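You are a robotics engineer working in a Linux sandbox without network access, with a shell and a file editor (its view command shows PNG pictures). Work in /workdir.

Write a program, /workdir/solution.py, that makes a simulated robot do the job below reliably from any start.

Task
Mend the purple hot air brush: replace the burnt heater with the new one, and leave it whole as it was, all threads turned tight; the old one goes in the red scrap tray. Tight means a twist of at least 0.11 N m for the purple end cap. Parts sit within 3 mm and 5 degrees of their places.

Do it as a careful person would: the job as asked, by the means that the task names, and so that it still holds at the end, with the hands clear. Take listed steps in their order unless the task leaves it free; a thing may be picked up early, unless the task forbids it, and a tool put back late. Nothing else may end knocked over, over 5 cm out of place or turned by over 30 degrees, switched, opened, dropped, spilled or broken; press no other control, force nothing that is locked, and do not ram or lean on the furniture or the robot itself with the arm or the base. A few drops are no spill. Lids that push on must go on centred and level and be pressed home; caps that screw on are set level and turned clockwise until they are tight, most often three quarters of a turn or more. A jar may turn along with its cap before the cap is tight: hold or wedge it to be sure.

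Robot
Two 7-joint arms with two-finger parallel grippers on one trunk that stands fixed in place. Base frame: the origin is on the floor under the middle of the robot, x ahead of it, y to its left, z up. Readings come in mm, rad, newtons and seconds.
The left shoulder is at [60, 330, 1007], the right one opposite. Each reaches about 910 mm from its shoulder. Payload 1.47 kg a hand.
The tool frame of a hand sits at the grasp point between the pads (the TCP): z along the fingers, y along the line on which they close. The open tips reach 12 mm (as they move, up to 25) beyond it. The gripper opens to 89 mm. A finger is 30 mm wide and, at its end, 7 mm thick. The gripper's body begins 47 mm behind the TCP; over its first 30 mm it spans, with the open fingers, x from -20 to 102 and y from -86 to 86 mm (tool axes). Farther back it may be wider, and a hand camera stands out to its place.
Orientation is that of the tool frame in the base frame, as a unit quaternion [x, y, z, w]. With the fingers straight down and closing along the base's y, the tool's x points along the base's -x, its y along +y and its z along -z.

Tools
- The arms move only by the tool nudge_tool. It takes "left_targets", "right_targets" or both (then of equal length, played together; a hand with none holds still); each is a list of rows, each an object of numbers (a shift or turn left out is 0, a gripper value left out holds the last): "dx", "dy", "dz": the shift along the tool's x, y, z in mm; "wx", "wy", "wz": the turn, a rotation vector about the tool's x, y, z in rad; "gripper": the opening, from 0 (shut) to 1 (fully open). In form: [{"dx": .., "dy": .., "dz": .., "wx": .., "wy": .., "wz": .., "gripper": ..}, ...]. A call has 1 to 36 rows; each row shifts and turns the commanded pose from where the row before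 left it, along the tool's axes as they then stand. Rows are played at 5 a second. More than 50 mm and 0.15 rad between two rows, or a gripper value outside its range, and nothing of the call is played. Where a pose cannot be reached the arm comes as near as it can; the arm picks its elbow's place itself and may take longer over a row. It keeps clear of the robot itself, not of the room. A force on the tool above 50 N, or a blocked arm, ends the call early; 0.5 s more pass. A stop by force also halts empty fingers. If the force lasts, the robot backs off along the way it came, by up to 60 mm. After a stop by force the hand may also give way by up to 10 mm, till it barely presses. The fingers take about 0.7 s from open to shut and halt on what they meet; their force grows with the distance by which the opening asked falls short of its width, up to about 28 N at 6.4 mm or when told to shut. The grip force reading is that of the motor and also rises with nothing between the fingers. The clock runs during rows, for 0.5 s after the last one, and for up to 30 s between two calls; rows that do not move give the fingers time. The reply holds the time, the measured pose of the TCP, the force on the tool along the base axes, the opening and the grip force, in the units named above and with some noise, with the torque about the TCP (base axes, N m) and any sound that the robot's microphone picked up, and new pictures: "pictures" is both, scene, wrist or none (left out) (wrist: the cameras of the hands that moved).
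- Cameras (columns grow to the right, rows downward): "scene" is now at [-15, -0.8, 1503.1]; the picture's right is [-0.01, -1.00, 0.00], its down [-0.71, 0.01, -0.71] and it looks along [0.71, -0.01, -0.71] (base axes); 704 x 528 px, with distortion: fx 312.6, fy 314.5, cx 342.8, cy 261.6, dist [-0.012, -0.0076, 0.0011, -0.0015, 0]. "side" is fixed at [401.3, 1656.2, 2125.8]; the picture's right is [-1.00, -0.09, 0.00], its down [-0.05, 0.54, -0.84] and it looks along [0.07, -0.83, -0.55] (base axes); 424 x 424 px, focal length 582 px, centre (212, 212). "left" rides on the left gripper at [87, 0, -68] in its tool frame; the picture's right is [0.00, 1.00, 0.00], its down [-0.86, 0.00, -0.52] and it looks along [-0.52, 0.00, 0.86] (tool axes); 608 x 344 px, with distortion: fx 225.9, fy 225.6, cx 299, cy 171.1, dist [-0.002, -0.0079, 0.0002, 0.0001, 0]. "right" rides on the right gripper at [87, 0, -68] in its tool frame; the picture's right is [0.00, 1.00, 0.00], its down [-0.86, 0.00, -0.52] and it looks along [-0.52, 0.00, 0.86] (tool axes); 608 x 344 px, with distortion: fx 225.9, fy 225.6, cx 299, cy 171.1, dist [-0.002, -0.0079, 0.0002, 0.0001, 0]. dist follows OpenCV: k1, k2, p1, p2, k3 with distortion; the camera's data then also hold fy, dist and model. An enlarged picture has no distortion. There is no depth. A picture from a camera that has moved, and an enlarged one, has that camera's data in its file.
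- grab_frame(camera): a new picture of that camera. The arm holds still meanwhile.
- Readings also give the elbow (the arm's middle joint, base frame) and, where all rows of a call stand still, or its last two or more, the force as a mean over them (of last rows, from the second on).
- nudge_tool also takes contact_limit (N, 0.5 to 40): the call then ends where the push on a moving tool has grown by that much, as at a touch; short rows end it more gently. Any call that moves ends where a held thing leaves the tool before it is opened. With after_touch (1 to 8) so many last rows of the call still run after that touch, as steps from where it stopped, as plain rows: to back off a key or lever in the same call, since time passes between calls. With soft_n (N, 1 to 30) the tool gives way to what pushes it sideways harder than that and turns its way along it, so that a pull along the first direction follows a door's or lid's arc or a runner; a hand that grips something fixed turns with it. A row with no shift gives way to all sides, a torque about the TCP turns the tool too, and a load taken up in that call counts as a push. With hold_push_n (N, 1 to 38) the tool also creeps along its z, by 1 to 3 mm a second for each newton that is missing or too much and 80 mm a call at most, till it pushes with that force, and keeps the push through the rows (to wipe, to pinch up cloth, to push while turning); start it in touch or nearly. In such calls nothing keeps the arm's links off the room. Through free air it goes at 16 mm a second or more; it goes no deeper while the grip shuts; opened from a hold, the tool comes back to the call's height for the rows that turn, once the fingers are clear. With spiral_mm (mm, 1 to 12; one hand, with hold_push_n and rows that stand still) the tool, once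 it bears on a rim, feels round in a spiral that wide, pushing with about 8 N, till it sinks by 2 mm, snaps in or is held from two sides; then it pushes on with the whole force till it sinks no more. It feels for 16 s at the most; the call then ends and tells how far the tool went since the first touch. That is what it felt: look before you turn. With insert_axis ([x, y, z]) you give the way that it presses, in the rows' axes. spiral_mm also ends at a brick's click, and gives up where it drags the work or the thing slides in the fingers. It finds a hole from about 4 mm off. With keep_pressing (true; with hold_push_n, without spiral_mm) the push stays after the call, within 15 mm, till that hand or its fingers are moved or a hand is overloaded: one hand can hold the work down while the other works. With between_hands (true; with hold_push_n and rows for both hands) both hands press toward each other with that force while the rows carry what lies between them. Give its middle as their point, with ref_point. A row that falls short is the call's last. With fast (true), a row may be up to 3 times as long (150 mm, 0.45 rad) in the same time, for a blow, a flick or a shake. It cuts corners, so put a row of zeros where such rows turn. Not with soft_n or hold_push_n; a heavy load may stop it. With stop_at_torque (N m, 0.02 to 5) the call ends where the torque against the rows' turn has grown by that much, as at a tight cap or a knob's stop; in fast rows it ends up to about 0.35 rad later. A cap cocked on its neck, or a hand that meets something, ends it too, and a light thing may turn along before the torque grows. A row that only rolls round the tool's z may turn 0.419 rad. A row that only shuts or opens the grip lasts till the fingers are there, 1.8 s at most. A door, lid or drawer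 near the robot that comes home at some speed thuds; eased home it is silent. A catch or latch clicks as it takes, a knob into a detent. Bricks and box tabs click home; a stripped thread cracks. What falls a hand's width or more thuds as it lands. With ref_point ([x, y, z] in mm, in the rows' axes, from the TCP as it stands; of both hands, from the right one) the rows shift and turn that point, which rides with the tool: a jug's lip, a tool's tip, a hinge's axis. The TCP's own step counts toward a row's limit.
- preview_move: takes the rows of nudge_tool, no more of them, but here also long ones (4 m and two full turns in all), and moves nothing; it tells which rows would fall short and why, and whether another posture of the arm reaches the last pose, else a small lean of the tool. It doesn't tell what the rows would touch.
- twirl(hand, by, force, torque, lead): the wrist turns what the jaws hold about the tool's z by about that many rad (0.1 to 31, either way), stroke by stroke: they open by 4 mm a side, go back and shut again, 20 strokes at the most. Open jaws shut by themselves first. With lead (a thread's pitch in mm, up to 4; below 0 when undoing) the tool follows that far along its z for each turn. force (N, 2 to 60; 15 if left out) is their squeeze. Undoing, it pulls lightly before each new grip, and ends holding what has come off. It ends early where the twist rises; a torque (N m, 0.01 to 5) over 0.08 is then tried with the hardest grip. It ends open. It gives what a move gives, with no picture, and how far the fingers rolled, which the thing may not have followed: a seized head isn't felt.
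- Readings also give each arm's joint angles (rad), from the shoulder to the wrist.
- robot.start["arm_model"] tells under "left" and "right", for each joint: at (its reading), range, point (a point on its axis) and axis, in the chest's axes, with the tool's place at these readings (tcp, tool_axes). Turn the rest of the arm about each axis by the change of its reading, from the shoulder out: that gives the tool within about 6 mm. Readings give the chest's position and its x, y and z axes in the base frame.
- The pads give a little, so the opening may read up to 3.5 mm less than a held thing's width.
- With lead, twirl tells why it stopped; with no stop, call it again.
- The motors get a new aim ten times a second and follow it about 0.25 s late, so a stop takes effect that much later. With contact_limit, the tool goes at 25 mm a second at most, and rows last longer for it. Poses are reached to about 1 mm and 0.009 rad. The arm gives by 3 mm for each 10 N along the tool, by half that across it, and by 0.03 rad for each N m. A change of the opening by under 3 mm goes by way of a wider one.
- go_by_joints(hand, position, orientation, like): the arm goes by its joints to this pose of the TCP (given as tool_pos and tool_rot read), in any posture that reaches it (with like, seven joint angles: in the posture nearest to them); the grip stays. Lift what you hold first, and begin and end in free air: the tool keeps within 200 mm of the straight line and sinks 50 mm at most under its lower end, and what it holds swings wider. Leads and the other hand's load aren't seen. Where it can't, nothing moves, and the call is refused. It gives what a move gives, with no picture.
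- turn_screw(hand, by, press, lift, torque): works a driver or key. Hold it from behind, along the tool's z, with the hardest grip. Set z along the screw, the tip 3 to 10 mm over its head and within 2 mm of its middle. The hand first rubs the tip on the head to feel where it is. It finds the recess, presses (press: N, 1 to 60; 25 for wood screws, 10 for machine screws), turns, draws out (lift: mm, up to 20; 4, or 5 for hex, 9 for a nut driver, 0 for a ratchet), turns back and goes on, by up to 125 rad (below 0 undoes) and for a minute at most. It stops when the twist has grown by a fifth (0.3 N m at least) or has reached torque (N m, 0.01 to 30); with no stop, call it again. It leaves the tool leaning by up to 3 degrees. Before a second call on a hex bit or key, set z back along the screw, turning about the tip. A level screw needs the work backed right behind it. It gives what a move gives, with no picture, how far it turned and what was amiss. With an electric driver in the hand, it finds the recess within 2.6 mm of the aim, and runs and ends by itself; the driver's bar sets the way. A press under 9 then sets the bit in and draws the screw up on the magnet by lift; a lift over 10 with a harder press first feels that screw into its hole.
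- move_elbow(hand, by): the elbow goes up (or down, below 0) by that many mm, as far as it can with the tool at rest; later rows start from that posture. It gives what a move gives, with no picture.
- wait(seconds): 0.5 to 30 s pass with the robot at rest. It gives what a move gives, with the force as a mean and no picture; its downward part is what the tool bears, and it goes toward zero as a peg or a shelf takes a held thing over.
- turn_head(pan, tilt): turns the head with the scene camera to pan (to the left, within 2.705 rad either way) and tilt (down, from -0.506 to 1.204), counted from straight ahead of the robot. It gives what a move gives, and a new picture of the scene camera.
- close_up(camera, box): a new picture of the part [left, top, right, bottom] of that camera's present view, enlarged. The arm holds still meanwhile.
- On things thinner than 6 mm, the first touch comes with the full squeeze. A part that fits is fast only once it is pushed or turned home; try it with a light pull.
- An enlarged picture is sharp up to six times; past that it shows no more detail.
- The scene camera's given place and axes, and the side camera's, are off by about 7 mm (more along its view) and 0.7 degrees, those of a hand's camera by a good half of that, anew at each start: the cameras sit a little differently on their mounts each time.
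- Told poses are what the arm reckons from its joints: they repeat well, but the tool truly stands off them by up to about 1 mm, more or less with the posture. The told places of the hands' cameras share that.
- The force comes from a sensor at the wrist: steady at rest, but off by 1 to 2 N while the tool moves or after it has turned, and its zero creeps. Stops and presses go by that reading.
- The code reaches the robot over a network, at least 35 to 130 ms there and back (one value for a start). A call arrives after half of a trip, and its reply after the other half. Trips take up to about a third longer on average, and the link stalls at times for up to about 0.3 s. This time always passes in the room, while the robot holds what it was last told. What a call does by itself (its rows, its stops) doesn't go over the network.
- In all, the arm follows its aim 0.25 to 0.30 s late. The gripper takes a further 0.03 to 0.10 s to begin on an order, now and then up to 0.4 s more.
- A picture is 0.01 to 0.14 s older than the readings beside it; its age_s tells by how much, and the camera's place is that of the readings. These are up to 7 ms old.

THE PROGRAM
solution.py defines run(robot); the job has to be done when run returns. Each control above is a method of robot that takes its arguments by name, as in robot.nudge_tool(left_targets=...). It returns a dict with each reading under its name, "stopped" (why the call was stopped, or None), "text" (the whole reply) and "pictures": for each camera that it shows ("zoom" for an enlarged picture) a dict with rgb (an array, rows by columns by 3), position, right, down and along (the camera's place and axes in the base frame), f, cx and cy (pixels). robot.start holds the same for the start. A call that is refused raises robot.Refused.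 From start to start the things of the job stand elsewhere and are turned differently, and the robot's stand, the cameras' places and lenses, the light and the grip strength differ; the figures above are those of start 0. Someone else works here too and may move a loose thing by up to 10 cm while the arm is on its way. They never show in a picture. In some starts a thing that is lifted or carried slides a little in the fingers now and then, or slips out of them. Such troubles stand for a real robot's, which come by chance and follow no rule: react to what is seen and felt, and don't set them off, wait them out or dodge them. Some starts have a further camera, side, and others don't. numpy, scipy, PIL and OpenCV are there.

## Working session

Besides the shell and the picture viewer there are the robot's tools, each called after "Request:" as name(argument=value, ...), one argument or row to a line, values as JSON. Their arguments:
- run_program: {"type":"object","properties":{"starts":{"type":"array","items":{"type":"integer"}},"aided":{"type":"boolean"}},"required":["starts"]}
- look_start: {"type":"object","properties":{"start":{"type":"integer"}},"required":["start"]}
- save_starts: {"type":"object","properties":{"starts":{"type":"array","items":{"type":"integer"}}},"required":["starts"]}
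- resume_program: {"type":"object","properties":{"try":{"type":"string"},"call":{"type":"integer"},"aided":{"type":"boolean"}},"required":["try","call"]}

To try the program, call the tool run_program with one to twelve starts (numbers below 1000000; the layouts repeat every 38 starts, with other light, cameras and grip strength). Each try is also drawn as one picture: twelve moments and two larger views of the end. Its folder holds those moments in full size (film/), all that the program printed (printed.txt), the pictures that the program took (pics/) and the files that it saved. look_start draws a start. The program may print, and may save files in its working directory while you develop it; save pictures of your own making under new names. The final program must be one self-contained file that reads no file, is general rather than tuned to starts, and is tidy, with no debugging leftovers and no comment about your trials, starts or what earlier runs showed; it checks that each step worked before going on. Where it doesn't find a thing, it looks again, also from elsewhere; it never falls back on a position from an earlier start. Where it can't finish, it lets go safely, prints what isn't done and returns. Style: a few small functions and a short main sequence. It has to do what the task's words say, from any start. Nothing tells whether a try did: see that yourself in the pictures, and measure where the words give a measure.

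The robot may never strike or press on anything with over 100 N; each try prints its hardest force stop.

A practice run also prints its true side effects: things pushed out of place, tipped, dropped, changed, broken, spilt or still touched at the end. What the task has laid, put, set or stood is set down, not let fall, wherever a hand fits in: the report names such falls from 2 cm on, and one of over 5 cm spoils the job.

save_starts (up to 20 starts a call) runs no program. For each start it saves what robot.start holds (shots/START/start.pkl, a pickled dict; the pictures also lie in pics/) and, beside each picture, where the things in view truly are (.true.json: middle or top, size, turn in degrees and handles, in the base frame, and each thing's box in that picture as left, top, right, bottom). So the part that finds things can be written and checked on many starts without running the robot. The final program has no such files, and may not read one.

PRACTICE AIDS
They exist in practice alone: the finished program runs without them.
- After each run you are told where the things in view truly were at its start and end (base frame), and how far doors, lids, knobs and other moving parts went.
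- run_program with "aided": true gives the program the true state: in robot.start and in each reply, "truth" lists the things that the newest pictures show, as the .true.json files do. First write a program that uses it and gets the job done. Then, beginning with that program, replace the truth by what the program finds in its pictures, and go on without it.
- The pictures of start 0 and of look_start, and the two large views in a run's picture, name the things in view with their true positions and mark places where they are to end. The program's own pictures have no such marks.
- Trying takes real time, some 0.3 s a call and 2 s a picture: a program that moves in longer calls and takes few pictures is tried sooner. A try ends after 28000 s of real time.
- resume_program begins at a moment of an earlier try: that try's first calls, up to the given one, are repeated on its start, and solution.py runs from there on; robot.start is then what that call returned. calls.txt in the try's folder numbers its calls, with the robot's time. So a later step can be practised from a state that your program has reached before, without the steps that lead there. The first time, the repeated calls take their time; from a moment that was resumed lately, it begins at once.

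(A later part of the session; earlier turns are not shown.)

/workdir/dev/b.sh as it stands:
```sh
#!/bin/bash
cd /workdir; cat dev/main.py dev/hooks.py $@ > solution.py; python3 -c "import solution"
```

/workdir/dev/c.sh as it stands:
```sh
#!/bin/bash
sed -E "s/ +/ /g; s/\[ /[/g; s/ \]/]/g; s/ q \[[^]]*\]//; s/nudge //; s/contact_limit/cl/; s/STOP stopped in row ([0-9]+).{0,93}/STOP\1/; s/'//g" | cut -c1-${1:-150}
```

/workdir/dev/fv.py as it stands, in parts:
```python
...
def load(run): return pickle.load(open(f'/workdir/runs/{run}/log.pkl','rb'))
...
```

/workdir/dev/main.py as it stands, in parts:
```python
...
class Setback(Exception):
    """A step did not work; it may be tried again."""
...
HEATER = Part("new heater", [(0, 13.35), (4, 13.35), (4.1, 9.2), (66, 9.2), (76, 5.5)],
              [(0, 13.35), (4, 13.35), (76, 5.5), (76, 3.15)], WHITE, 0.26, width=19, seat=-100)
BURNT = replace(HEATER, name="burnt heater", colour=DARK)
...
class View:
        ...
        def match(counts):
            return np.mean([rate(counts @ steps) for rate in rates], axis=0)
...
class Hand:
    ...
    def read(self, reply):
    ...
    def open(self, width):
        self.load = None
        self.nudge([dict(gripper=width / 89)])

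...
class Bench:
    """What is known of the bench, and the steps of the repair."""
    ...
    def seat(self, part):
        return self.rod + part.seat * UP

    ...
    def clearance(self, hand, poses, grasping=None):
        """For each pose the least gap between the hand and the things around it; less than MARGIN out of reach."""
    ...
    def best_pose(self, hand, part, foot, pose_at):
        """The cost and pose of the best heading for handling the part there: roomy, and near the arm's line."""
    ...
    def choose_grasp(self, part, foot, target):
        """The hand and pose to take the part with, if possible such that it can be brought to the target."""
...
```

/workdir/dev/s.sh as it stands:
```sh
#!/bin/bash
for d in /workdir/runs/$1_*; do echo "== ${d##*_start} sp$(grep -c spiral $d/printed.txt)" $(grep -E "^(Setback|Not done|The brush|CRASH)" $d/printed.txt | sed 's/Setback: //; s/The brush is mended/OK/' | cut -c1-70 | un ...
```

```bash
cd /workdir; cat > dev/t12.py <<'EOF'
import re,glob,sys,numpy as np
for name in ['new heater','mica sleeve','air diffuser','bristle barrel','end cap']:
    rows=[]
    for f in sorted(glob.glob('/workdir/runs/%s_*/printed.txt'%sys.argv[1])):
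        L=open(f).read().split('\n'); rod=None
        for l in L:
            m=re.match(r" f\d+ (.+?) [lr]\[(\d+), (\d+)\] k3 \[(.*?)\] d .* s ([\d.]+)",l)
            if m:
                p=np.array(m[4].split(),float)
                if m[1].startswith('rod'):
                    if float(m[5])>0.28: rod=p
                    rs=float(m[5])
                elif m[1]==name and rod is not None: rows.append(np.r_[p-rod,float(m[5]),rs])
    r=np.array(rows); print(name,len(r),'mean',r.mean(0).round(2),'min',r.min(0).round(2),'max',r.max(0).round(2))
EOF
python3 dev/t12.py 022; head -30 runs/022_start53/printed.txt | dev/c.sh | cut -c1-120
cat > dev/t9.py <<'EOF'
import sys,pickle,time; sys.path.insert(0,'/workdir/dev')
from main import *
np.set_printoptions(precision=0,suppress=True,linewidth=200)
class R: start=pickle.load(open('/workdir/shots/0/start.pkl','rb'))
def bench(b):
    B=Bench(R); B.rod=np.r_[b,980.]; B.mat=np.array([np.r_[b,762]+[-85,-295,0],np.r_[b,762]+[185,295,0]],float); return B
if __name__=='__main__':
  for b in itertools.product((520,620,670),(40,90,190)):
    out=[]
    for t in [(105,-220),(130,-240),(0,-240),(80,-125),(130,-140),(10,-200)]:
        B=bench(b); tray=np.r_[np.add(b,t),766.]; foot=B.seat(BURNT); B.feet={BURNT:foot}
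        hand,pose=B.choose_grasp(BURNT,foot,tray)
        B.feet={}
        c,p=B.best_pose(hand,BURNT,tray,partial(grasp_pose,BURNT,tray,tilt=pose[4]))
        out.append('%s%d:%.0f'%(hand.side[0],pose[4],c))
    print(b,*out)
    for r in (50,56,65,80):
      out=[]
      for a in range(0,360,20):
        B=bench(b); foot=np.r_[np.add(b,r*np.array([np.cos(np.radians(a)),np.sin(np.radians(a))])),762.]; B.feet={HEATER:foot}
        try:
            hand,pose=B.choose_grasp(HEATER,foot,B.seat(HEATER)); out.append('%s%d:%d'%(hand.side[0],pose[4],B.clearance(hand,pose[None],HEATER)[0]))
        except Setback: out.append('XX%d'%a)
      print('   ',r,*out)
EOF
python3 dev/t9.py
```

```text
new heater 12 mean [ 2.10e-01 -9.00e-02 -9.95e+01  3.60e-01  4.80e-01] min [ -0.2   -0.7  -99.8    0.29   0.41] max [  0.7    0.4  -99.     0.42   0.52]
mica sleeve 12 mean [-5.300e-01 -2.000e-02 -9.536e+01  5.500e-01  4.700e-01] min [ -1.    -0.8  -95.6    0.45   0.39] max [  0.9    1.2  -95.     0.61   0.52]
air diffuser 12 mean [ -0.09  -0.1  -19.27   0.43   0.55] min [ -0.6   -0.6  -19.6    0.36   0.48] max [  0.7    0.5  -19.1    0.46   0.57]
bristle barrel 12 mean [-5.100e-01 -4.000e-02 -9.945e+01  5.300e-01  6.800e-01] min [ -0.8   -1.   -99.7    0.5    0.64] max [  0.1    0.6  -99.3    0.58   0.71]
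end cap 12 mean [-0.19 -0.01  3.06  0.46  0.07] min [-0.4  -0.5   2.6   0.43  0.05] max [0.2  0.3  3.8  0.49 0.08]
 m[3.2] l go_by n0 [319.5 430.4 1119.7 0. 9.9] F [0.1 0.7 -0.1] Tz -0.01 w 88.8 
 m[4.0] l n1 {cl: 15} [319.9 429.9 1120.1 -0.2 9.9] F [0.2 0.1 -0.2] Tz 0.0 w 88.8 
 m[7.1] r go_by n0 [319.9 -429.8 1120.5 -0.2 10.] F [0.4 -0.2 -0.8] Tz -0.03 w 88.8 
 m[7.9] r n1 {cl: 15} [320. -429.9 1119.3 -0.1 9.9] F [0. 0. 0.] Tz -0.01 w 88.8 
S[7.9] survey []
 f0 end cap s[1] k2 [687.6 132.9 974.] d [7.6 0.9 0.] lean 0.0 s 0.51 err [17.6 -7.1 -0.5] tilt 0 yaw -90.0
 m[10.4] l n1 [320.5 430. 1120.2 -0.2 9.9] F [0.3 0.3 -0.2] Tz 0.0 w 80.0 
 m[13.7] l n12 [688.3 132.4 1065. -17.3 35.3] F [-0.7 0.8 0.5] Tz -0.06 w 80.0 
 f1 end cap l[3] k3 [669.7 135.8 971.] d [-17.8 3. -3.] lean 0.0 s 0.46 err [-0.3 -4.2 -3.5] tilt 0 yaw -90.0
 m[15.5] l n1 [688.5 132.4 1065.2 -17.3 35.2] F [-0.5 0.6 0.9] Tz -0.05 w 80.0 
 m[16.3] l n1 [670.2 136.7 1047.2 -17.9 35.4] F [-0.6 0.4 0.5] Tz -0.04 w 80.0 
 m[19.9] l n14 [670.6 136.5 1050.1 -107.5 0.1] F [0.1 -0.1 0.1] Tz 0.0 w 80.0 
 m[23.2] l n13 [670.4 136.3 1050.9 -17.6 -0.] F [0.2 0.1 -0.1] Tz 0.0 w 80.0 
 m[24.0] l n1 [669.2 135.3 1048.8 -17.7 -0.] F [0.4 0. -0.1] Tz 0.0 w 80.0 
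 m[27.3] l n13 [670.3 135.6 1048.1 72.3 -0.] F [-0.1 -0.2 -0.2] Tz 0.01 w 80.0 
 f2 end cap l[4] k3 [669.4 135.7 971.8] d [-0.4 -0.1 -2.2] lean 0.0 s 0.36 err [-0.6 -4.3 -2.7] tilt 0 yaw -90.0
 f3 end cap l[5] k3 [666. 141. 972.] d [-3.8 5.1 -2.] lean 0.0 s 0.46 err [-4. 1. -2.5] tilt 0 yaw -90.0
 f4 end cap l[6] k3 [668.4 136.4 971.5] d [-1.3 0.6 -2.5] lean 0.0 s 0.45 err [-1.6 -3.6 -3.] tilt 0 yaw -90.0
 f5 end cap l[7] k3 [673.2 138.6 972.1] d [3.5 2.7 -1.9] lean 0.0 s 0.41 err [3.2 -1.4 -2.4] tilt 0 yaw -90.0
 r calibrate (left, array([669.7, 139.8, 974.]), array([-3.4, 0.9, -1.8, 0.2, 1.1, -1.2]))
 m[29.2] r n1 [320.1 -430.3 1119.5 0.3 9.9] F [-0.2 0. -0.1] Tz 0.0 w 80.0 
 m[33.0] l n12 [320.5 430.4 1118.8 -0.2 9.9] F [0.1 -0.1 -0.1] Tz 0.0 w 80.0 
 m[35.1] l go_by n0 [320. 430.2 1120.6 -0.2 10.2] F [0. 0.1 -0.1] Tz -0.01 w 80.0 
 m[35.9] l n1 {cl: 15} [320. 430. 1119.5 0.3 9.6] F [0. 0.1 -0.2] Tz 0.0 w 80.0 
 m[39.9] r n17 [667.6 140.4 1044.4 37.9 34.7] F [0. -0.1 0.1] Tz 0.03 w 80.0 
 m[40.7] r n1 [669.4 140.3 1046.2 37.6 35.2] F [0. 0. 0.] Tz 0.04 w 80.0 
 m[43.1] r n8 [668.9 140.3 1046.5 -12.4 39.9] F [-0.2 0.1 -0.1] Tz 0.02 w 80.0 
 m[45.4] r n8 [669.1 140. 1049.5 37.9 25.2] F [-0.3 -0.1 0.] Tz 0.01 w 80.0 
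 m[47.6] r n8 [668.6 140.6 1046. 88.1 40.2] F [-0.2 -0.1 0.5] Tz 0.04 w 80.0 
 f6 end cap r[8] k3 [670.8 137.4 979.6] d [1.2 -2.4 5.7] lean 0.0 s 0.41 err [0.8 -2.6 5.1] tilt 0 yaw -90.0
(520, 40) r20:2 r20:3 r20:3 r20:0 r20:0 r20:2
    50 l-10:7 l-10:7 l40:10 l40:11 l40:11 l40:11 l40:11 l40:9 l40:10 l40:11 l40:11 l40:11 l40:11 l40:11 l40:10 l-10:7 l-10:7 l-10:7
    56 l-10:12 l-10:12 l-10:12 l-10:12 l10:11 l10:11 l10:11 l40:15 l10:11 l10:11 l10:11 l10:11 l-10:12 l-10:12 l-10:12 l-10:12 l-10:12 l-10:12
    65 l20:13 l20:13 l20:13 l20:13 l20:13 l20:13 l20:13 l20:13 l20:12 l20:12 l20:12 l20:12 l20:12 l20:12 l20:12 l20:12 l20:12 l20:13
    80 l20:18 l20:18 l20:18 l20:18 l20:18 l20:23 l20:18 l20:14 l20:18 l20:22 l20:22 l20:18 l20:18 l20:18 l20:18 l20:18 l20:18 l20:18
(520, 90) r20:3 r20:4 r20:3 r20:1 r20:1 r20:2
    50 l-10:7 l-10:7 l40:10 l40:11 l40:11 l40:11 l40:11 l40:10 l40:9 l40:11 l40:11 l40:11 l40:11 l40:11 l40:11 l40:9 l-10:7 l-10:7
    56 l-10:12 l-10:12 l-10:12 l-10:12 l-10:12 l10:11 l10:11 l40:16 l40:15 l10:11 l10:11 l10:11 l-10:12 l-10:12 l-10:12 l-10:12 l-10:12 l-10:12
    65 l20:12 l20:12 l20:12 l20:12 l20:12 l20:12 l20:12 l20:12 l20:12 l20:12 l20:12 l20:12 l20:12 l20:12 l20:12 l20:12 l20:12 l20:11
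    80 l20:18 l20:18 l20:18 l20:18 l20:18 l20:22 l20:22 l20:18 l20:18 l20:18 l20:23 l20:18 l20:18 l20:18 l20:18 l20:18 l20:18 l20:18
(520, 190) r30:5 l20:0 r20:4 l20:0 l20:0 r20:3
    50 l-10:7 l-10:7 l40:11 l40:11 l40:11 l40:11 l40:11 l40:11 l50:9 l40:11 l40:11 l40:11 l40:11 l40:11 l40:11 l40:11 l-10:7 l-10:7
    56 l-10:12 l-10:12 l-10:12 l-10:12 l-10:12 l40:14 l40:14 l40:17 l40:13 l10:11 l10:11 l10:11 l-10:12 l-10:12 l-10:12 l-10:12 l-10:12 l-10:12
    65 l20:12 l20:12 l20:12 l20:12 l20:12 l20:12 l20:12 l20:12 l20:12 l20:12 l20:12 l20:12 l20:12 l20:12 l20:12 l20:12 l20:12 l-10:20
    80 l20:17 l20:17 l20:17 l20:17 l20:17 l20:17 l20:23 l20:14 l20:14 l20:17 l20:25 l20:21 l20:14 l20:14 l20:14 l20:14 l20:14 l20:14
(620, 40) r20:2 r30:3 r20:2 r20:0 r20:1 r20:2
    50 l0:3 l10:5 l40:9 l40:11 l40:11 l40:11 l40:11 l40:10 l40:9 l40:11 l40:11 l40:11 l40:11 l40:10 l-10:7 l10:3 r10:6 XX340
    56 l0:4 l10:11 l10:11 l10:11 l10:11 l10:11 l10:11 l40:16 l40:15 l10:11 l10:11 l10:11 l10:11 l10:11 l10:11 r10:11 r10:11 l0:4
    65 l0:12 l10:14 l20:13 l20:13 l20:13 l20:13 l20:13 l20:13 l20:12 l20:12 l20:12 l20:12 l20:12 l20:12 l20:12 l0:12 r20:12 r20:13
    80 l30:15 l20:18 l20:18 l20:18 l20:18 l20:22 l20:22 l20:14 l20:18 l20:18 l20:23 l20:18 l20:18 l20:18 l20:18 l20:13 l10:11 l10:10
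(620, 90) r30:3 r40:3 r20:3 r20:1 r20:2 r20:2
    50 l10:6 l-10:7 l40:9 l40:11 l40:11 l40:11 l40:11 l40:11 l50:9 l40:11 l40:11 l40:11 l40:11 l40:11 l-10:7 l-10:7 l10:3 XX340
    56 l10:10 l-10:12 l-10:12 l10:11 l10:11 l10:11 l10:11 l40:17 l40:13 l40:17 l40:14 l40:14 l40:14 l-10:12 l-10:12 l-10:12 l10:8 l0:4
    65 l10:12 l20:12 l20:12 l20:12 l20:12 l20:12 l20:12 l20:12 l20:12 l20:12 l20:12 l20:12 l20:12 l20:12 l20:12 l10:14 l0:12 l0:12
    80 l20:14 l20:14 l20:14 l20:14 l20:14 l20:21 l20:25 l20:17 l20:14 l20:14 l20:23 l20:17 l20:17 l20:17 l20:17 l20:17 l0:15 l0:14
(620, 190) r50:2 l30:0 r30:4 l20:0 l20:0 r30:2
    50 l-10:7 l-10:7 l40:9 l40:11 l40:11 l40:11 l40:11 l40:11 l40:8 l40:10 l40:11 l40:11 l40:11 l40:11 l40:11 l-10:7 l-10:7 l-10:7
    56 l-10:12 l-10:12 l-10:12 l-10:12 l-10:12 l20:10 l20:10 l40:17 l40:14 l40:16 l40:16 l40:14 l-10:12 l-10:12 l-10:12 l-10:12 l-10:12 l-10:12
    65 l-10:19 l20:12 l20:12 l20:12 l20:12 l20:12 l20:12 l20:12 l20:12 l20:12 l20:12 l20:12 l20:12 l20:12 l20:12 l20:12 l20:12 l-10:20
    80 l20:15 l20:15 l20:15 l20:15 l20:15 l20:15 l20:23 l20:16 l20:16 l20:15 l20:24 l20:22 l20:16 l20:16 l20:16 l20:16 l20:16 l20:16
(670, 40) r20:3 r30:2 r20:2 r20:0 r20:1 r20:1
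    50 XX0 XX20 l20:4 l40:11 l40:11 l40:11 l40:11 l40:11 l40:10 l40:11 l40:11 l40:11 l40:11 l10:6 r40:10 r20:5 XX320 XX340
    56 XX0 l40:3 l20:9 l40:14 l40:14 l40:14 l40:15 l40:17 l40:15 l20:10 l20:10 l20:10 l20:10 l20:10 l30:6 r30:10 r30:7 r40:3
    65 l50:5 l30:12 l20:11 l20:12 l20:12 l20:12 l20:12 l20:12 l20:12 l20:12 l20:12 l20:12 l20:12 l20:12 l30:13 l50:10 r20:11 r40:9
    80 l50:15 l30:18 l20:16 l20:16 l20:16 l20:21 l20:24 l20:15 l20:16 l20:16 l20:23 l20:15 l20:15 l20:15 l20:15 l40:14 r20:17 r40:15
(670, 90) r30:3 r40:3 r30:2 r30:1 r30:1 r30:2
    50 XX0 XX20 l10:5 l40:11 l40:11 l40:11 l40:11 l40:11 l40:7 l40:11 l40:11 l40:11 l40:11 l40:10 l10:6 r30:5 XX320 XX340
    56 XX0 l20:4 l10:11 l40:14 l40:14 l40:14 l40:14 l40:17 l40:13 l40:17 l40:15 l40:15 l40:15 l40:15 l20:10 r30:10 r30:4 XX340
    65 l50:6 l30:12 l20:12 l20:12 l20:12 l20:12 l20:12 l20:12 l20:12 l20:12 l20:12 l20:12 l20:12 l20:12 l10:13 l30:11 r30:11 r50:5
    80 l10:10 l30:15 l20:17 l20:17 l20:17 l20:21 l20:24 l20:14 l20:17 l20:17 l20:24 l20:19 l20:14 l20:14 l20:14 l30:16 l10:11 r50:13
(670, 190) r50:2 l40:0 r40:2 l20:0 l30:0 r40:2
    50 XX0 l10:4 l-10:7 l40:10 l40:11 l40:11 l40:11 l40:11 l40:9 l40:10 l40:11 l40:11 l40:11 l40:11 l40:9 l-10:6 l0:3 XX340
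    56 l0:4 l10:8 l-10:12 l10:11 l10:11 l10:11 l10:11 l10:11 l40:14 l40:16 l10:11 l40:14 l40:14 l40:14 l-10:12 l10:11 l10:4 l0:4
    65 l0:12 l20:12 l20:12 l20:12 l20:12 l20:12 l20:12 l20:12 l20:12 l20:12 l20:12 l20:12 l20:12 l20:12 l20:12 l20:11 l0:12 l0:12
    80 l10:11 l20:14 l20:14 l20:14 l20:14 l20:14 l20:23 l20:17 l20:17 l20:14 l20:23 l20:22 l20:17 l20:17 l20:17 l20:17 l30:15 l10:11
```

```bash
cd /workdir; cat > dev/x3.py <<'EOF'

DONE = set()
def once(name):
    f = getattr(Bench, name)
    def g(s, part):
        f(s, part)
        if (name, part) not in DONE:
            DONE.add((name, part)); s.feet.pop(part, None); raise Setback('X')
    g.__name__ = name; setattr(Bench, name, g)
once('put_on'); once('scrap')
EOF
dev/b.sh dev/x3.py
```

```text
(no output)
```

Request:
run_program(
  starts=[114,115,116,118,119,121,123,125,126,127,129,133],
  aided=true,
)

```text
start 114: the program ran to its end; ended at 1370 s after 788 calls; force stops 0; side effects: none; picture: runs/023_start114/film.png
truly, at the start (base frame, mm): bristle barrel middle [570.0, 90.0, 924.0], turned -90.0 degrees; new heater middle [644.0, 48.0, 800.0], turned 112.0 degrees; purple end cap middle [570.0, 90.0, 987.0], turned -90.0 degrees; scrap top [675.0, -130.0, 766.0], turned -90.0 degrees; purple brush handle middle [569.0, 90.0, 872.0], turned -90.0 degrees
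truly, at the end (base frame, mm): bristle barrel middle [570.0, 87.0, 931.0], turned -86.0 degrees; new heater middle [570.0, 88.0, 920.0], turned 7.0 degrees; purple end cap middle [570.0, 87.0, 994.0], turned 65.0 degrees; burnt heater middle [669.0, -133.0, 804.0], turned 151.0 degrees; scrap top [675.0, -130.0, 766.0], turned -90.0 degrees

start 115: the program ran to its end; ended at 1255 s after 750 calls; force stops 0; side effects: none; picture: runs/023_start115/film.png
truly, at the start (base frame, mm): bristle barrel middle [620.0, 140.0, 924.0], turned -90.0 degrees; new heater middle [557.0, 11.0, 800.0], turned 168.0 degrees; purple end cap middle [620.0, 140.0, 987.0], turned -90.0 degrees; scrap top [725.0, -80.0, 766.0], turned -90.0 degrees
truly, at the end (base frame, mm): bristle barrel middle [620.0, 140.0, 931.0], turned -92.0 degrees; new heater middle [620.0, 140.0, 920.0], turned 166.0 degrees; purple end cap middle [620.0, 140.0, 994.0], turned 127.0 degrees; burnt heater middle [732.0, -79.0, 804.0], turned 174.0 degrees; scrap top [725.0, -80.0, 766.0], turned -90.0 degrees; brush leaflet middle [665.0, -446.0, 883.0], turned -71.0 degrees

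start 116: the program ran to its end; ended at 1327 s after 751 calls; force stops 0; side effects: none; picture: runs/023_start116/film.png
truly, at the start (base frame, mm): bristle barrel middle [620.0, 90.0, 924.0], turned -90.0 degrees; new heater middle [570.0, 8.0, 800.0], turned -144.0 degrees; purple end cap middle [620.0, 90.0, 987.0], turned -90.0 degrees; scrap top [671.0, -98.0, 766.0], turned -7.0 degrees
truly, at the end (base frame, mm): bristle barrel middle [620.0, 90.0, 932.0], turned -91.0 degrees; new heater middle [619.0, 90.0, 920.0], turned -144.0 degrees; purple end cap middle [619.0, 89.0, 994.0], turned 134.0 degrees; burnt heater middle [673.0, -98.0, 804.0], turned -165.0 degrees; scrap top [671.0, -98.0, 766.0], turned -7.0 degrees; brush leaflet middle [655.0, -496.0, 883.0], turned -85.0 degrees

start 118: the program ran to its end; ended at 1272 s after 742 calls; force stops 0; side effects: none; picture: runs/023_start118/film.png
truly, at the start (base frame, mm): bristle barrel middle [620.0, 140.0, 924.0], turned -90.0 degrees; new heater middle [588.0, -36.0, 800.0], turned -5.0 degrees; purple end cap middle [620.0, 140.0, 987.0], turned -90.0 degrees; scrap top [725.0, -80.0, 766.0], turned -90.0 degrees; purple brush handle middle [619.0, 140.0, 872.0], turned -90.0 degrees
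truly, at the end (base frame, mm): bristle barrel middle [624.0, 143.0, 931.0], turned -90.0 degrees; new heater middle [623.0, 142.0, 920.0], turned -6.0 degrees; purple end cap middle [625.0, 143.0, 994.0], turned 139.0 degrees; burnt heater middle [726.0, -85.0, 804.0], turned 175.0 degrees; scrap top [725.0, -80.0, 766.0], turned -90.0 degrees; brush leaflet middle [661.0, -460.0, 883.0], turned -80.0 degrees

start 119: the program ran to its end; ended at 1303 s after 760 calls; force stops 0; side effects: none; picture: runs/023_start119/film.png
truly, at the start (base frame, mm): bristle barrel middle [570.0, 140.0, 924.0], turned -90.0 degrees; new heater middle [619.0, 209.0, 800.0], turned -84.0 degrees; purple end cap middle [570.0, 140.0, 987.0], turned -90.0 degrees; scrap top [602.0, -42.0, 766.0], turned -155.0 degrees; purple brush handle middle [569.0, 140.0, 872.0], turned -90.0 degrees
truly, at the end (base frame, mm): bristle barrel middle [569.0, 142.0, 931.0], turned -91.0 degrees; new heater middle [569.0, 141.0, 920.0], turned -51.0 degrees; purple end cap middle [569.0, 142.0, 994.0], turned -149.0 degrees; burnt heater middle [603.0, -48.0, 804.0], turned -180.0 degrees; scrap top [602.0, -42.0, 766.0], turned -155.0 degrees; brush leaflet middle [618.0, -410.0, 883.0], turned -75.0 degrees

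start 121: the program ran to its end; ended at 1273 s after 746 calls; force stops 0; side effects: none; picture: runs/023_start121/film.png
truly, at the start (base frame, mm): bristle barrel middle [570.0, 90.0, 924.0], turned -90.0 degrees; new heater middle [495.0, 146.0, 800.0], turned 102.0 degrees; purple end cap middle [570.0, 90.0, 987.0], turned -90.0 degrees; scrap top [624.0, -101.0, 766.0], turned 92.0 degrees
truly, at the end (base frame, mm): bristle barrel middle [570.0, 91.0, 931.0], turned -90.0 degrees; new heater middle [570.0, 91.0, 920.0], turned 101.0 degrees; purple end cap middle [571.0, 91.0, 994.0], turned 139.0 degrees; burnt heater middle [627.0, -101.0, 804.0], turned -175.0 degrees; scrap top [624.0, -101.0, 766.0], turned 92.0 degrees; brush leaflet middle [620.0, -468.0, 883.0], turned -76.0 degrees

start 123: the program ran to its end; ended at 1224 s after 738 calls; force stops 0; side effects: none; picture: runs/023_start123/film.png
truly, at the start (base frame, mm): bristle barrel middle [570.0, 140.0, 924.0], turned -90.0 degrees; new heater middle [579.0, -75.0, 800.0], turned -23.0 degrees; purple end cap middle [570.0, 140.0, 987.0], turned -90.0 degrees; scrap top [675.0, -80.0, 766.0], turned -90.0 degrees; purple brush handle middle [569.0, 140.0, 872.0], turned -90.0 degrees
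truly, at the end (base frame, mm): bristle barrel middle [569.0, 143.0, 931.0], turned -90.0 degrees; new heater middle [569.0, 142.0, 920.0], turned -23.0 degrees; purple end cap middle [569.0, 143.0, 994.0], turned 143.0 degrees; burnt heater middle [674.0, -85.0, 804.0], turned 170.0 degrees; scrap top [674.0, -80.0, 766.0], turned -90.0 degrees; brush leaflet middle [656.0, -392.0, 883.0], turned -92.0 degrees

start 125: the program ran to its end; ended at 1254 s after 747 calls; force stops 0; side effects: none; picture: runs/023_start125/film.png
truly, at the start (base frame, mm): bristle barrel middle [670.0, 190.0, 924.0], turned -90.0 degrees; new heater middle [667.0, 258.0, 800.0], turned -45.0 degrees; purple end cap middle [670.0, 190.0, 987.0], turned -90.0 degrees; scrap top [775.0, -30.0, 766.0], turned -90.0 degrees
truly, at the end (base frame, mm): bristle barrel middle [669.0, 189.0, 931.0], turned -91.0 degrees; new heater middle [669.0, 189.0, 920.0], turned -15.0 degrees; purple end cap middle [669.0, 189.0, 994.0], turned 134.0 degrees; burnt heater middle [773.0, -25.0, 804.0], turned -170.0 degrees; scrap top [774.0, -30.0, 766.0], turned -90.0 degrees

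start 126: the program ran to its end; ended at 1300 s after 728 calls; force stops 0; side effects: none; picture: runs/023_start126/film.png
truly, at the start (base frame, mm): bristle barrel middle [620.0, 190.0, 924.0], turned -90.0 degrees; new heater middle [546.0, -1.0, 800.0], turned 136.0 degrees; purple end cap middle [620.0, 190.0, 987.0], turned -90.0 degrees; scrap top [665.0, 10.0, 766.0], turned -140.0 degrees
truly, at the end (base frame, mm): bristle barrel middle [618.0, 189.0, 931.0], turned -91.0 degrees; new heater middle [619.0, 189.0, 920.0], turned 135.0 degrees; purple end cap middle [618.0, 189.0, 994.0], turned 139.0 degrees; burnt heater middle [660.0, 6.0, 804.0], turned -90.0 degrees; scrap top [664.0, 10.0, 766.0], turned -140.0 degrees

start 127: the program ran to its end; ended at 1424 s after 842 calls; force stops 0; side effects: none; picture: runs/023_start127/film.png
truly, at the start (base frame, mm): bristle barrel middle [670.0, 90.0, 924.0], turned -90.0 degrees; new heater middle [717.0, 37.0, 800.0], turned -121.0 degrees; purple end cap middle [670.0, 90.0, 987.0], turned -90.0 degrees; scrap top [687.0, -125.0, 766.0], turned 131.0 degrees
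truly, at the end (base frame, mm): bristle barrel middle [668.0, 86.0, 932.0], turned -83.0 degrees; new heater middle [668.0, 87.0, 920.0], turned 160.0 degrees; purple end cap middle [668.0, 86.0, 994.0], turned -161.0 degrees; burnt heater middle [686.0, -126.0, 804.0], turned -155.0 degrees; scrap top [687.0, -126.0, 766.0], turned 131.0 degrees

start 129: the program ran to its end; ended at 1292 s after 758 calls; force stops 0; side effects: none; picture: runs/023_start129/film.png
truly, at the start (base frame, mm): bristle barrel middle [670.0, 140.0, 924.0], turned -90.0 degrees; new heater middle [597.0, 107.0, 800.0], turned 95.0 degrees; purple end cap middle [670.0, 140.0, 987.0], turned -90.0 degrees; scrap top [726.0, -54.0, 766.0], turned 159.0 degrees
truly, at the end (base frame, mm): bristle barrel middle [673.0, 142.0, 932.0], turned -90.0 degrees; new heater middle [672.0, 141.0, 920.0], turned 95.0 degrees; purple end cap middle [673.0, 142.0, 994.0], turned 138.0 degrees; burnt heater middle [732.0, -52.0, 804.0], turned -165.0 degrees; scrap top [726.0, -54.0, 766.0], turned 159.0 degrees

start 133: the program ran to its end; ended at 1302 s after 742 calls; force stops 0; side effects: none; picture: runs/023_start133/film.png
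truly, at the start (base frame, mm): bristle barrel middle [620.0, 140.0, 924.0], turned -90.0 degrees; new heater middle [680.0, 79.0, 800.0], turned -32.0 degrees; purple end cap middle [620.0, 140.0, 987.0], turned -90.0 degrees; scrap top [725.0, -80.0, 766.0], turned -90.0 degrees; purple brush handle middle [619.0, 140.0, 872.0], turned -90.0 degrees
truly, at the end (base frame, mm): bristle barrel middle [617.0, 138.0, 931.0], turned -91.0 degrees; new heater middle [618.0, 139.0, 920.0], turned -118.0 degrees; purple end cap middle [617.0, 138.0, 994.0], turned 135.0 degrees; burnt heater middle [725.0, -77.0, 804.0], turned 175.0 degrees; scrap top [724.0, -80.0, 766.0], turned -90.0 degrees; brush leaflet middle [671.0, -458.0, 883.0], turned -100.0 degrees
```

```bash
cd /workdir; dev/s.sh 023; grep -c leant runs/023_*/printed.txt | grep -v ":0"; python3 dev/t12.py 023
```

```text
== 114 sp1 4 X.|the bristle barrel slipped out of the fingers.|X.|the end cap slipped out of the fingers.|the left hand was stopped on its way.|X.|OK.|
== 115 sp0 6 X.|OK.|
== 116 sp0 6 X.|OK.|
== 118 sp1 6 X.|OK.|
== 119 sp0 5 X.|the end cap is not where it should be.|X.|OK.|
== 121 sp0 6 X.|OK.|
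== 123 sp0 6 X.|OK.|
== 125 sp0 6 X.|OK.|
== 126 sp0 6 X.|OK.|
== 127 sp1 4 X.|the bristle barrel did not meet its seat.|2 X.|the end cap cannot be brought to its place in this grip.|OK.|
== 129 sp1 6 X.|OK.|
== 133 sp0 6 X.|OK.|
new heater 36 mean [ 2.200e-01  2.000e-02 -9.942e+01  3.600e-01  4.600e-01] min [  -0.3    -0.3  -100.3     0.26    0.39] max [  0.6    0.5  -98.7    0.44   0.53]
mica sleeve 36 mean [ -0.29   0.11 -95.38   0.51   0.45] min [ -1.1   -1.1  -96.2    0.39   0.37] max [  0.9    0.6  -94.9    0.58   0.52]
air diffuser 36 mean [ -0.02   0.06 -19.32   0.42   0.57] min [ -0.6   -0.5  -19.6    0.35   0.54] max [  0.7    0.5  -19.1    0.47   0.62]
bristle barrel 36 mean [ -0.2   -0.13 -99.45   0.53   0.68] min [ -0.8   -0.9  -99.9    0.48   0.64] max [  0.8    0.7  -98.9    0.57   0.71]
end cap 36 mean [0.13 0.28 2.35 0.45 0.06] min [-1.2  -1.   -0.5   0.39  0.03] max [2.3  3.3  4.4  0.48 0.08]
```

```bash
cd /workdir; for s in 114 119 127; do echo == $s; grep -B13 -A3 -E "^Setback: [^X]" runs/023_start$s/printed.txt | dev/c.sh 170; done
```

```text
== 114
 r choose_grasp (left, array([601.6, 265. , 859. , -25.2, 20.]))
 m[815.2] l n1 [568.7 91.1 1049.9 34.8 -0.3] F [-0.5 -0.3 -0.2] Tz 0.0 w 62.5 
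 m[819.6] l n4 [620.7 190.7 988.2 21.8 2.1] F [0.1 -0.2 0.2] Tz 0.01 w 62.5 
 m[821.9] l n8 [601.1 265.8 909. -25.2 20.1] F [0.2 -0.2 0.] Tz 0.01 w 62.5 
 f142 bristle barrel l[131] k2 [601.3 264.9 762.] d [-0.3 -0.2 0.] lean 0.0 s 0.38 err [0.3 -0.1 0.] tilt 0 yaw -90.0
 m[825.2] l n13 {cl: 6} [601.9 265.3 858.1 -25.2 20.1] F [-0.3 0. 0.] Tz 0.01 w 62.5 
 f143 bristle barrel l[132] k2 [601. 265.2 762.] d [-0.2 0.4 0.] lean 0.0 s 0.37 err [0. 0.2 0.] tilt 0 yaw -90.0
 m[827.1] l n1 [601.9 265.1 858.4 -24.9 20.3] F [0.1 0.1 -0.5] Tz -0.02 w 48.0 
 m[829.0] l n5 {cl: 12} [601.9 265.3 867. -25.4 19.9] F [0. -0.1 -0.6] Tz 0.0 w 48.0 
 m[829.8] l n1 {cl: 12} [601.7 265.3 866.7 -25.3 19.9] F [0.1 0.3 -0.5] Tz -0.01 w 48.0 
 r lift True
S[829.8] thread []
 m[832.4] l n7 [601.5 265.3 965.7 -24.9 20.] F [-0.3 -0.3 0.8] Tz 0.02 w 0.0 STOP7
Setback: the bristle barrel slipped out of the fingers.
 m[835.0] l n10 [319.8 429.9 1119.6 0.2 10.2] F [0. 0.1 -0.4] Tz -0.01 w 0.0 
 m[835.8] l go_by n0 [319.7 429.9 1119.7 0.1 10.] F [-0.2 -0.2 -0.2] Tz 0.0 w 0.0 
 m[836.6] l n1 {cl: 15} [319.8 429.9 1119.7 0.1 10.] F [-0.1 -0.2 -0.2] Tz 0.0 w 0.0 
--
 r choose_grasp (left, array([529. , 318.7, 790. , -25.6, 0.]))
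 m[1019.4] l n1 [568.6 85.6 1052.1 34.3 0.1] F [0.1 -0.1 -0.3] Tz 0.0 w 49.5 
 m[1023.7] l n7 [524.5 184.5 1007.8 -8.7 0.] F [-0.6 -0.4 0.1] Tz 0.0 w 49.5 
 m[1025.3] l n5 [528.7 319.3 894.9 -25.5 -0.2] F [-0.3 -0.2 -0.3] Tz 0.01 w 49.5 
 f195 end cap l[171] k2 [528.8 319. 762.] d [-0.3 0.2 0.] lean 0.0 s 0.37 err [-0.2 -0. 0.5] tilt 0 yaw 45.0
 m[1031.4] l n27 {cl: 6} [529. 319.5 789.9 -25.7 0.] F [-0.2 -0.2 -0.2] Tz 0.0 w 49.5 
 f196 end cap l[172] k2 [528.8 318.8 762.] d [0.1 -0.2 0.] lean 0.0 s 0.46 err [-0.2 -0.2 0.5] tilt 0 yaw 45.0
 m[1032.5] l n1 [528.9 319.4 790. -25.5 0.] F [-0.1 -0.4 0.2] Tz 0.0 w 34.1 
 m[1034.2] l n5 {cl: 12} [528.8 319.5 797.8 -25.5 0.] F [-0.3 0.2 0.] Tz 0.0 w 34.1 
 m[1035.0] l n1 {cl: 12} [528.7 319.4 797.5 -25.5 0.] F [0.1 0.2 0.2] Tz 0.0 w 34.1 
 r lift True
S[1035.0] thread []
 m[1037.0] l n7 [529.2 318.7 897.6 -25.5 0.1] F [-0.2 0. 0.3] Tz 0.0 w 0.0 
Setback: the end cap slipped out of the fingers.
 m[1037.7] l n9 [529.4 319.1 898.3 -25.5 0.2] F [0.3 0. 0.7] Tz 0.0 w 0.0 STOP1
Setback: the left hand was stopped on its way.
 m[1040.3] l n9 [319.9 429.9 1119.2 0. 9.9] F [0.6 0. 0.3] Tz 0.0 w 0.0 
 m[1041.2] l go_by n0 [320.1 430.2 1119.8 -0.1 9.9] F [0.5 0.2 0.3] Tz 0.0 w 0.0 
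 m[1042.0] l n1 {cl: 15} [320. 430.2 1119.8 -0.1 9.9] F [0. 0. -0.2] Tz 0.0 w 0.0 
== 119
 m[950.7] l n1 {cl: 15} [319.4 430.1 1120.1 -0.1 9.8] F [-0.2 -0.2 0.3] Tz 0.0 w 80.0 
S[950.7] put_on [end cap]
 m[951.5] l n1 [319.6 430.1 1120.2 -0.1 9.8] F [-0.1 -0.3 0.2] Tz 0.01 w 80.0 
 m[954.5] l n12 [568.2 141.8 1051.8 -80.3 0.1] F [-0.4 0.1 0.8] Tz 0.01 w 80.0 
 m[958.8] l n18 [567.7 141.1 1050.8 39.9 -0.1] F [-0.3 0.1 -0.2] Tz 0.0 w 80.0 
 f183 rods thread l[161, 162] k3 [567.5 141.1 979.9] d [-0. 0. -1.9] lean 0.0 s 0.69 
 r choose_grasp (left, array([522.1, 331.2, 790. , -20.4, 0.]))
 m[960.1] l n1 [567.9 141.2 1050.9 39.8 -0.1] F [-0.2 -0.3 -0.1] Tz 0.0 w 49.9 
 m[964.2] l n7 [519.5 219.9 1006.8 -3.4 -0.1] F [-0.8 0. 0.1] Tz 0.0 w 49.9 
 m[965.6] l n4 [522.4 331.2 894.4 -20.3 -0.2] F [-0.5 0.1 0.1] Tz 0.0 w 49.9 
 f184 end cap l[163] k2 [522.2 331.4 762.] d [0.1 0.2 0.] lean 0.0 s 0.39 err [-0.8 -0.6 0.5] tilt 0 yaw 45.0
 m[971.7] l n27 {cl: 6} [522.2 331.6 789.5 -20.2 -0.2] F [-0.1 -0.3 -0.1] Tz 0.01 w 49.9 
 f185 end cap l[164] k2 [526.8 336.6 762.] d [4.6 5.2 0.] lean 0.0 s 0.07 err [-78.2 52.6 0.5] tilt 0 yaw 52.0
Setback: the end cap is not where it should be.
 m[974.1] l n8 [521.6 331.3 894.9 -20.2 -0.1] F [-0.2 -0.2 -0.3] Tz 0.0 w 49.9 
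 m[976.4] l n8 [319.4 429.5 1119.2 -0.1 10.1] F [0.3 -0.2 0.] Tz 0.0 w 49.9 
 m[977.5] l go_by n0 [319.6 429.8 1120.4 -0.3 10.] F [0.1 -0.4 -0.5] Tz 0.01 w 49.9 
== 127
 m[837.5] l n1 [668.3 83.8 1106.6 -22.3 19.9] F [0. -0.4 -0.4] Tz 0.03 w 48.4 
 m[838.8] l n4 {cl: 5} [668.9 83.6 1093.1 -22.3 19.9] F [-0.6 0.3 -0.6] Tz 0.0 w 48.4 
 m[846.6] l n36 {cl: 4} [668.8 84. 1020.6 -22.1 20.] F [0.4 -0.1 -0.3] Tz 0.0 w 48.4 
 m[851.6] l n25 {cl: 4} [668.9 84.2 981.9 -22.1 20.1] F [0.7 0.8 0.2] Tz -0.01 w 48.4 STOP22 
 f164 bristle barrel l[143] k2 [669.5 82.7 886.1] d [-0.3 -0.9 0.] lean 0.0 s 0.38 err [0.5 -1.2 0.1] tilt 0 yaw -90.0
 f165 bristle barrel l[143] k4 [682.6 78.4 892.3] d [12.8 -5.2 6.2] lean 6.3 s 0.40 err [8.4 -3.4 6.] tilt 0 yaw -90.0
 m[853.6] l n7 {cl: 8} [668.8 84.2 981.8 -22.1 20.6] F [0.1 1.1 0.7] Tz -0.02 w 48.4 STOP6i 
 f166 bristle barrel l[144] k2 [670.3 82.7 886.] d [-0.2 -0.7 0.] lean 0.0 s 0.35 err [0.9 -1.1 0.] tilt 1 yaw -90.0
 f167 bristle barrel l[144] k4 [682.2 78.5 891.8] d [11.7 -4.8 5.8] lean 5.3 s 0.38 err [8.5 -3.5 5.6] tilt 1 yaw -90.0
 m[854.6] l n1 [668.5 84.1 982.8 -22.2 19.8] F [0.1 1.8 -1.4] Tz 0.01 w 48.4 
 m[864.9] l n3 {hold_push_n: 8, spiral_mm: 5} [669.5 83.9 974.7 -22.4 21.] F [0.1 1.2 0.2] Tz -0.01 w 47.2 STOP3h [the left tool went since the first touch: [0.6, 0.1, -6
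 m[865.6] l n1 [669.9 84.6 974.8 -22.6 20.8] F [0.4 2.3 0.3] Tz 0.0 w 47.2 
 m[867.0] l n4 {cl: 8} [670.4 84.1 975. -22.6 21.] F [-1. 2.9 6.] Tz 0.01 w 47.2 
Setback: the bristle barrel did not meet its seat.
 m[869.5] l n10 {cl: 6} [670.4 84.7 974.7 -22.4 20.9] F [1.3 1.8 -1.4] Tz 0.0 w 47.2 
 m[874.7] l n23 {cl: 6} [669.9 84.4 1086. -22.3 20.9] F [0.1 0.5 -0.4] Tz -0.03 w 47.2 
 r lift True
--
 m[1244.5] l n1 [667.5 83.9 1014.1 -156.9 -0.4] F [-1.7 -0.3 -1.4] Tz -0.01 w 34.5 
 m[1247.9] l n14 {fast: True} [667.9 84.5 1014.3 113.5 -0.4] F [0. 1.4 2.5] Tz -0.01 w 34.5 
 m[1249.9] l n10 {cl: 6} [668.3 84.8 1014.3 113.1 -0.2] F [-0.1 1. 0.1] Tz 0.01 w 34.5 STOP7i 
 r lift False
 m[1250.8] l n1 [667.4 84.6 1014.7 113.1 -0.2] F [0.5 -0.3 -0.1] Tz 0.0 w 49.7 
 f231 end cap l[200] k3 [668.9 83.4 984.2] d [1.2 -0.7 0.8] lean 0.0 s 0.47 err [-0.1 -1.6 -0.3] tilt 1 yaw 25.0
 m[1254.4] l n14 {fast: True} [666.8 83.7 1013.8 -157.3 0.2] F [-1.2 0. -1.7] Tz 0.0 w 49.7 
 m[1255.5] l n1 [667.2 83.8 1015.2 -157. 0.1] F [-1.1 0.2 1.2] Tz 0.0 w 34.5 
 m[1259.0] l n14 {fast: True} [666.7 84.6 1015.9 113.4 0.4] F [0. 1.8 1.7] Tz 0.0 w 34.5 
 m[1261.6] l n10 {cl: 6} [667.2 83.3 1022.6 113. 0.] F [-0.2 0. 0.5] Tz 0.0 w 34.5 
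 m[1262.3] l n1 {cl: 6} [667.1 83.6 1026.7 113. 0.1] F [-0.3 -0.1 -0.3] Tz -0.01 w 34.5 
 r lift True
S[1262.3] thread []
Setback: the end cap cannot be brought to its place in this grip.
 m[1264.9] l n10 {cl: 6} [667.1 83.4 1034.9 113. 0.] F [0.4 0.1 -0.1] Tz 0.0 w 34.5 
 m[1265.7] l n1 {cl: 6} [667.1 83.4 1034.9 113. 0.] F [0. -0.2 -0.2] Tz 0.0 w 34.5 
 r lift True
```

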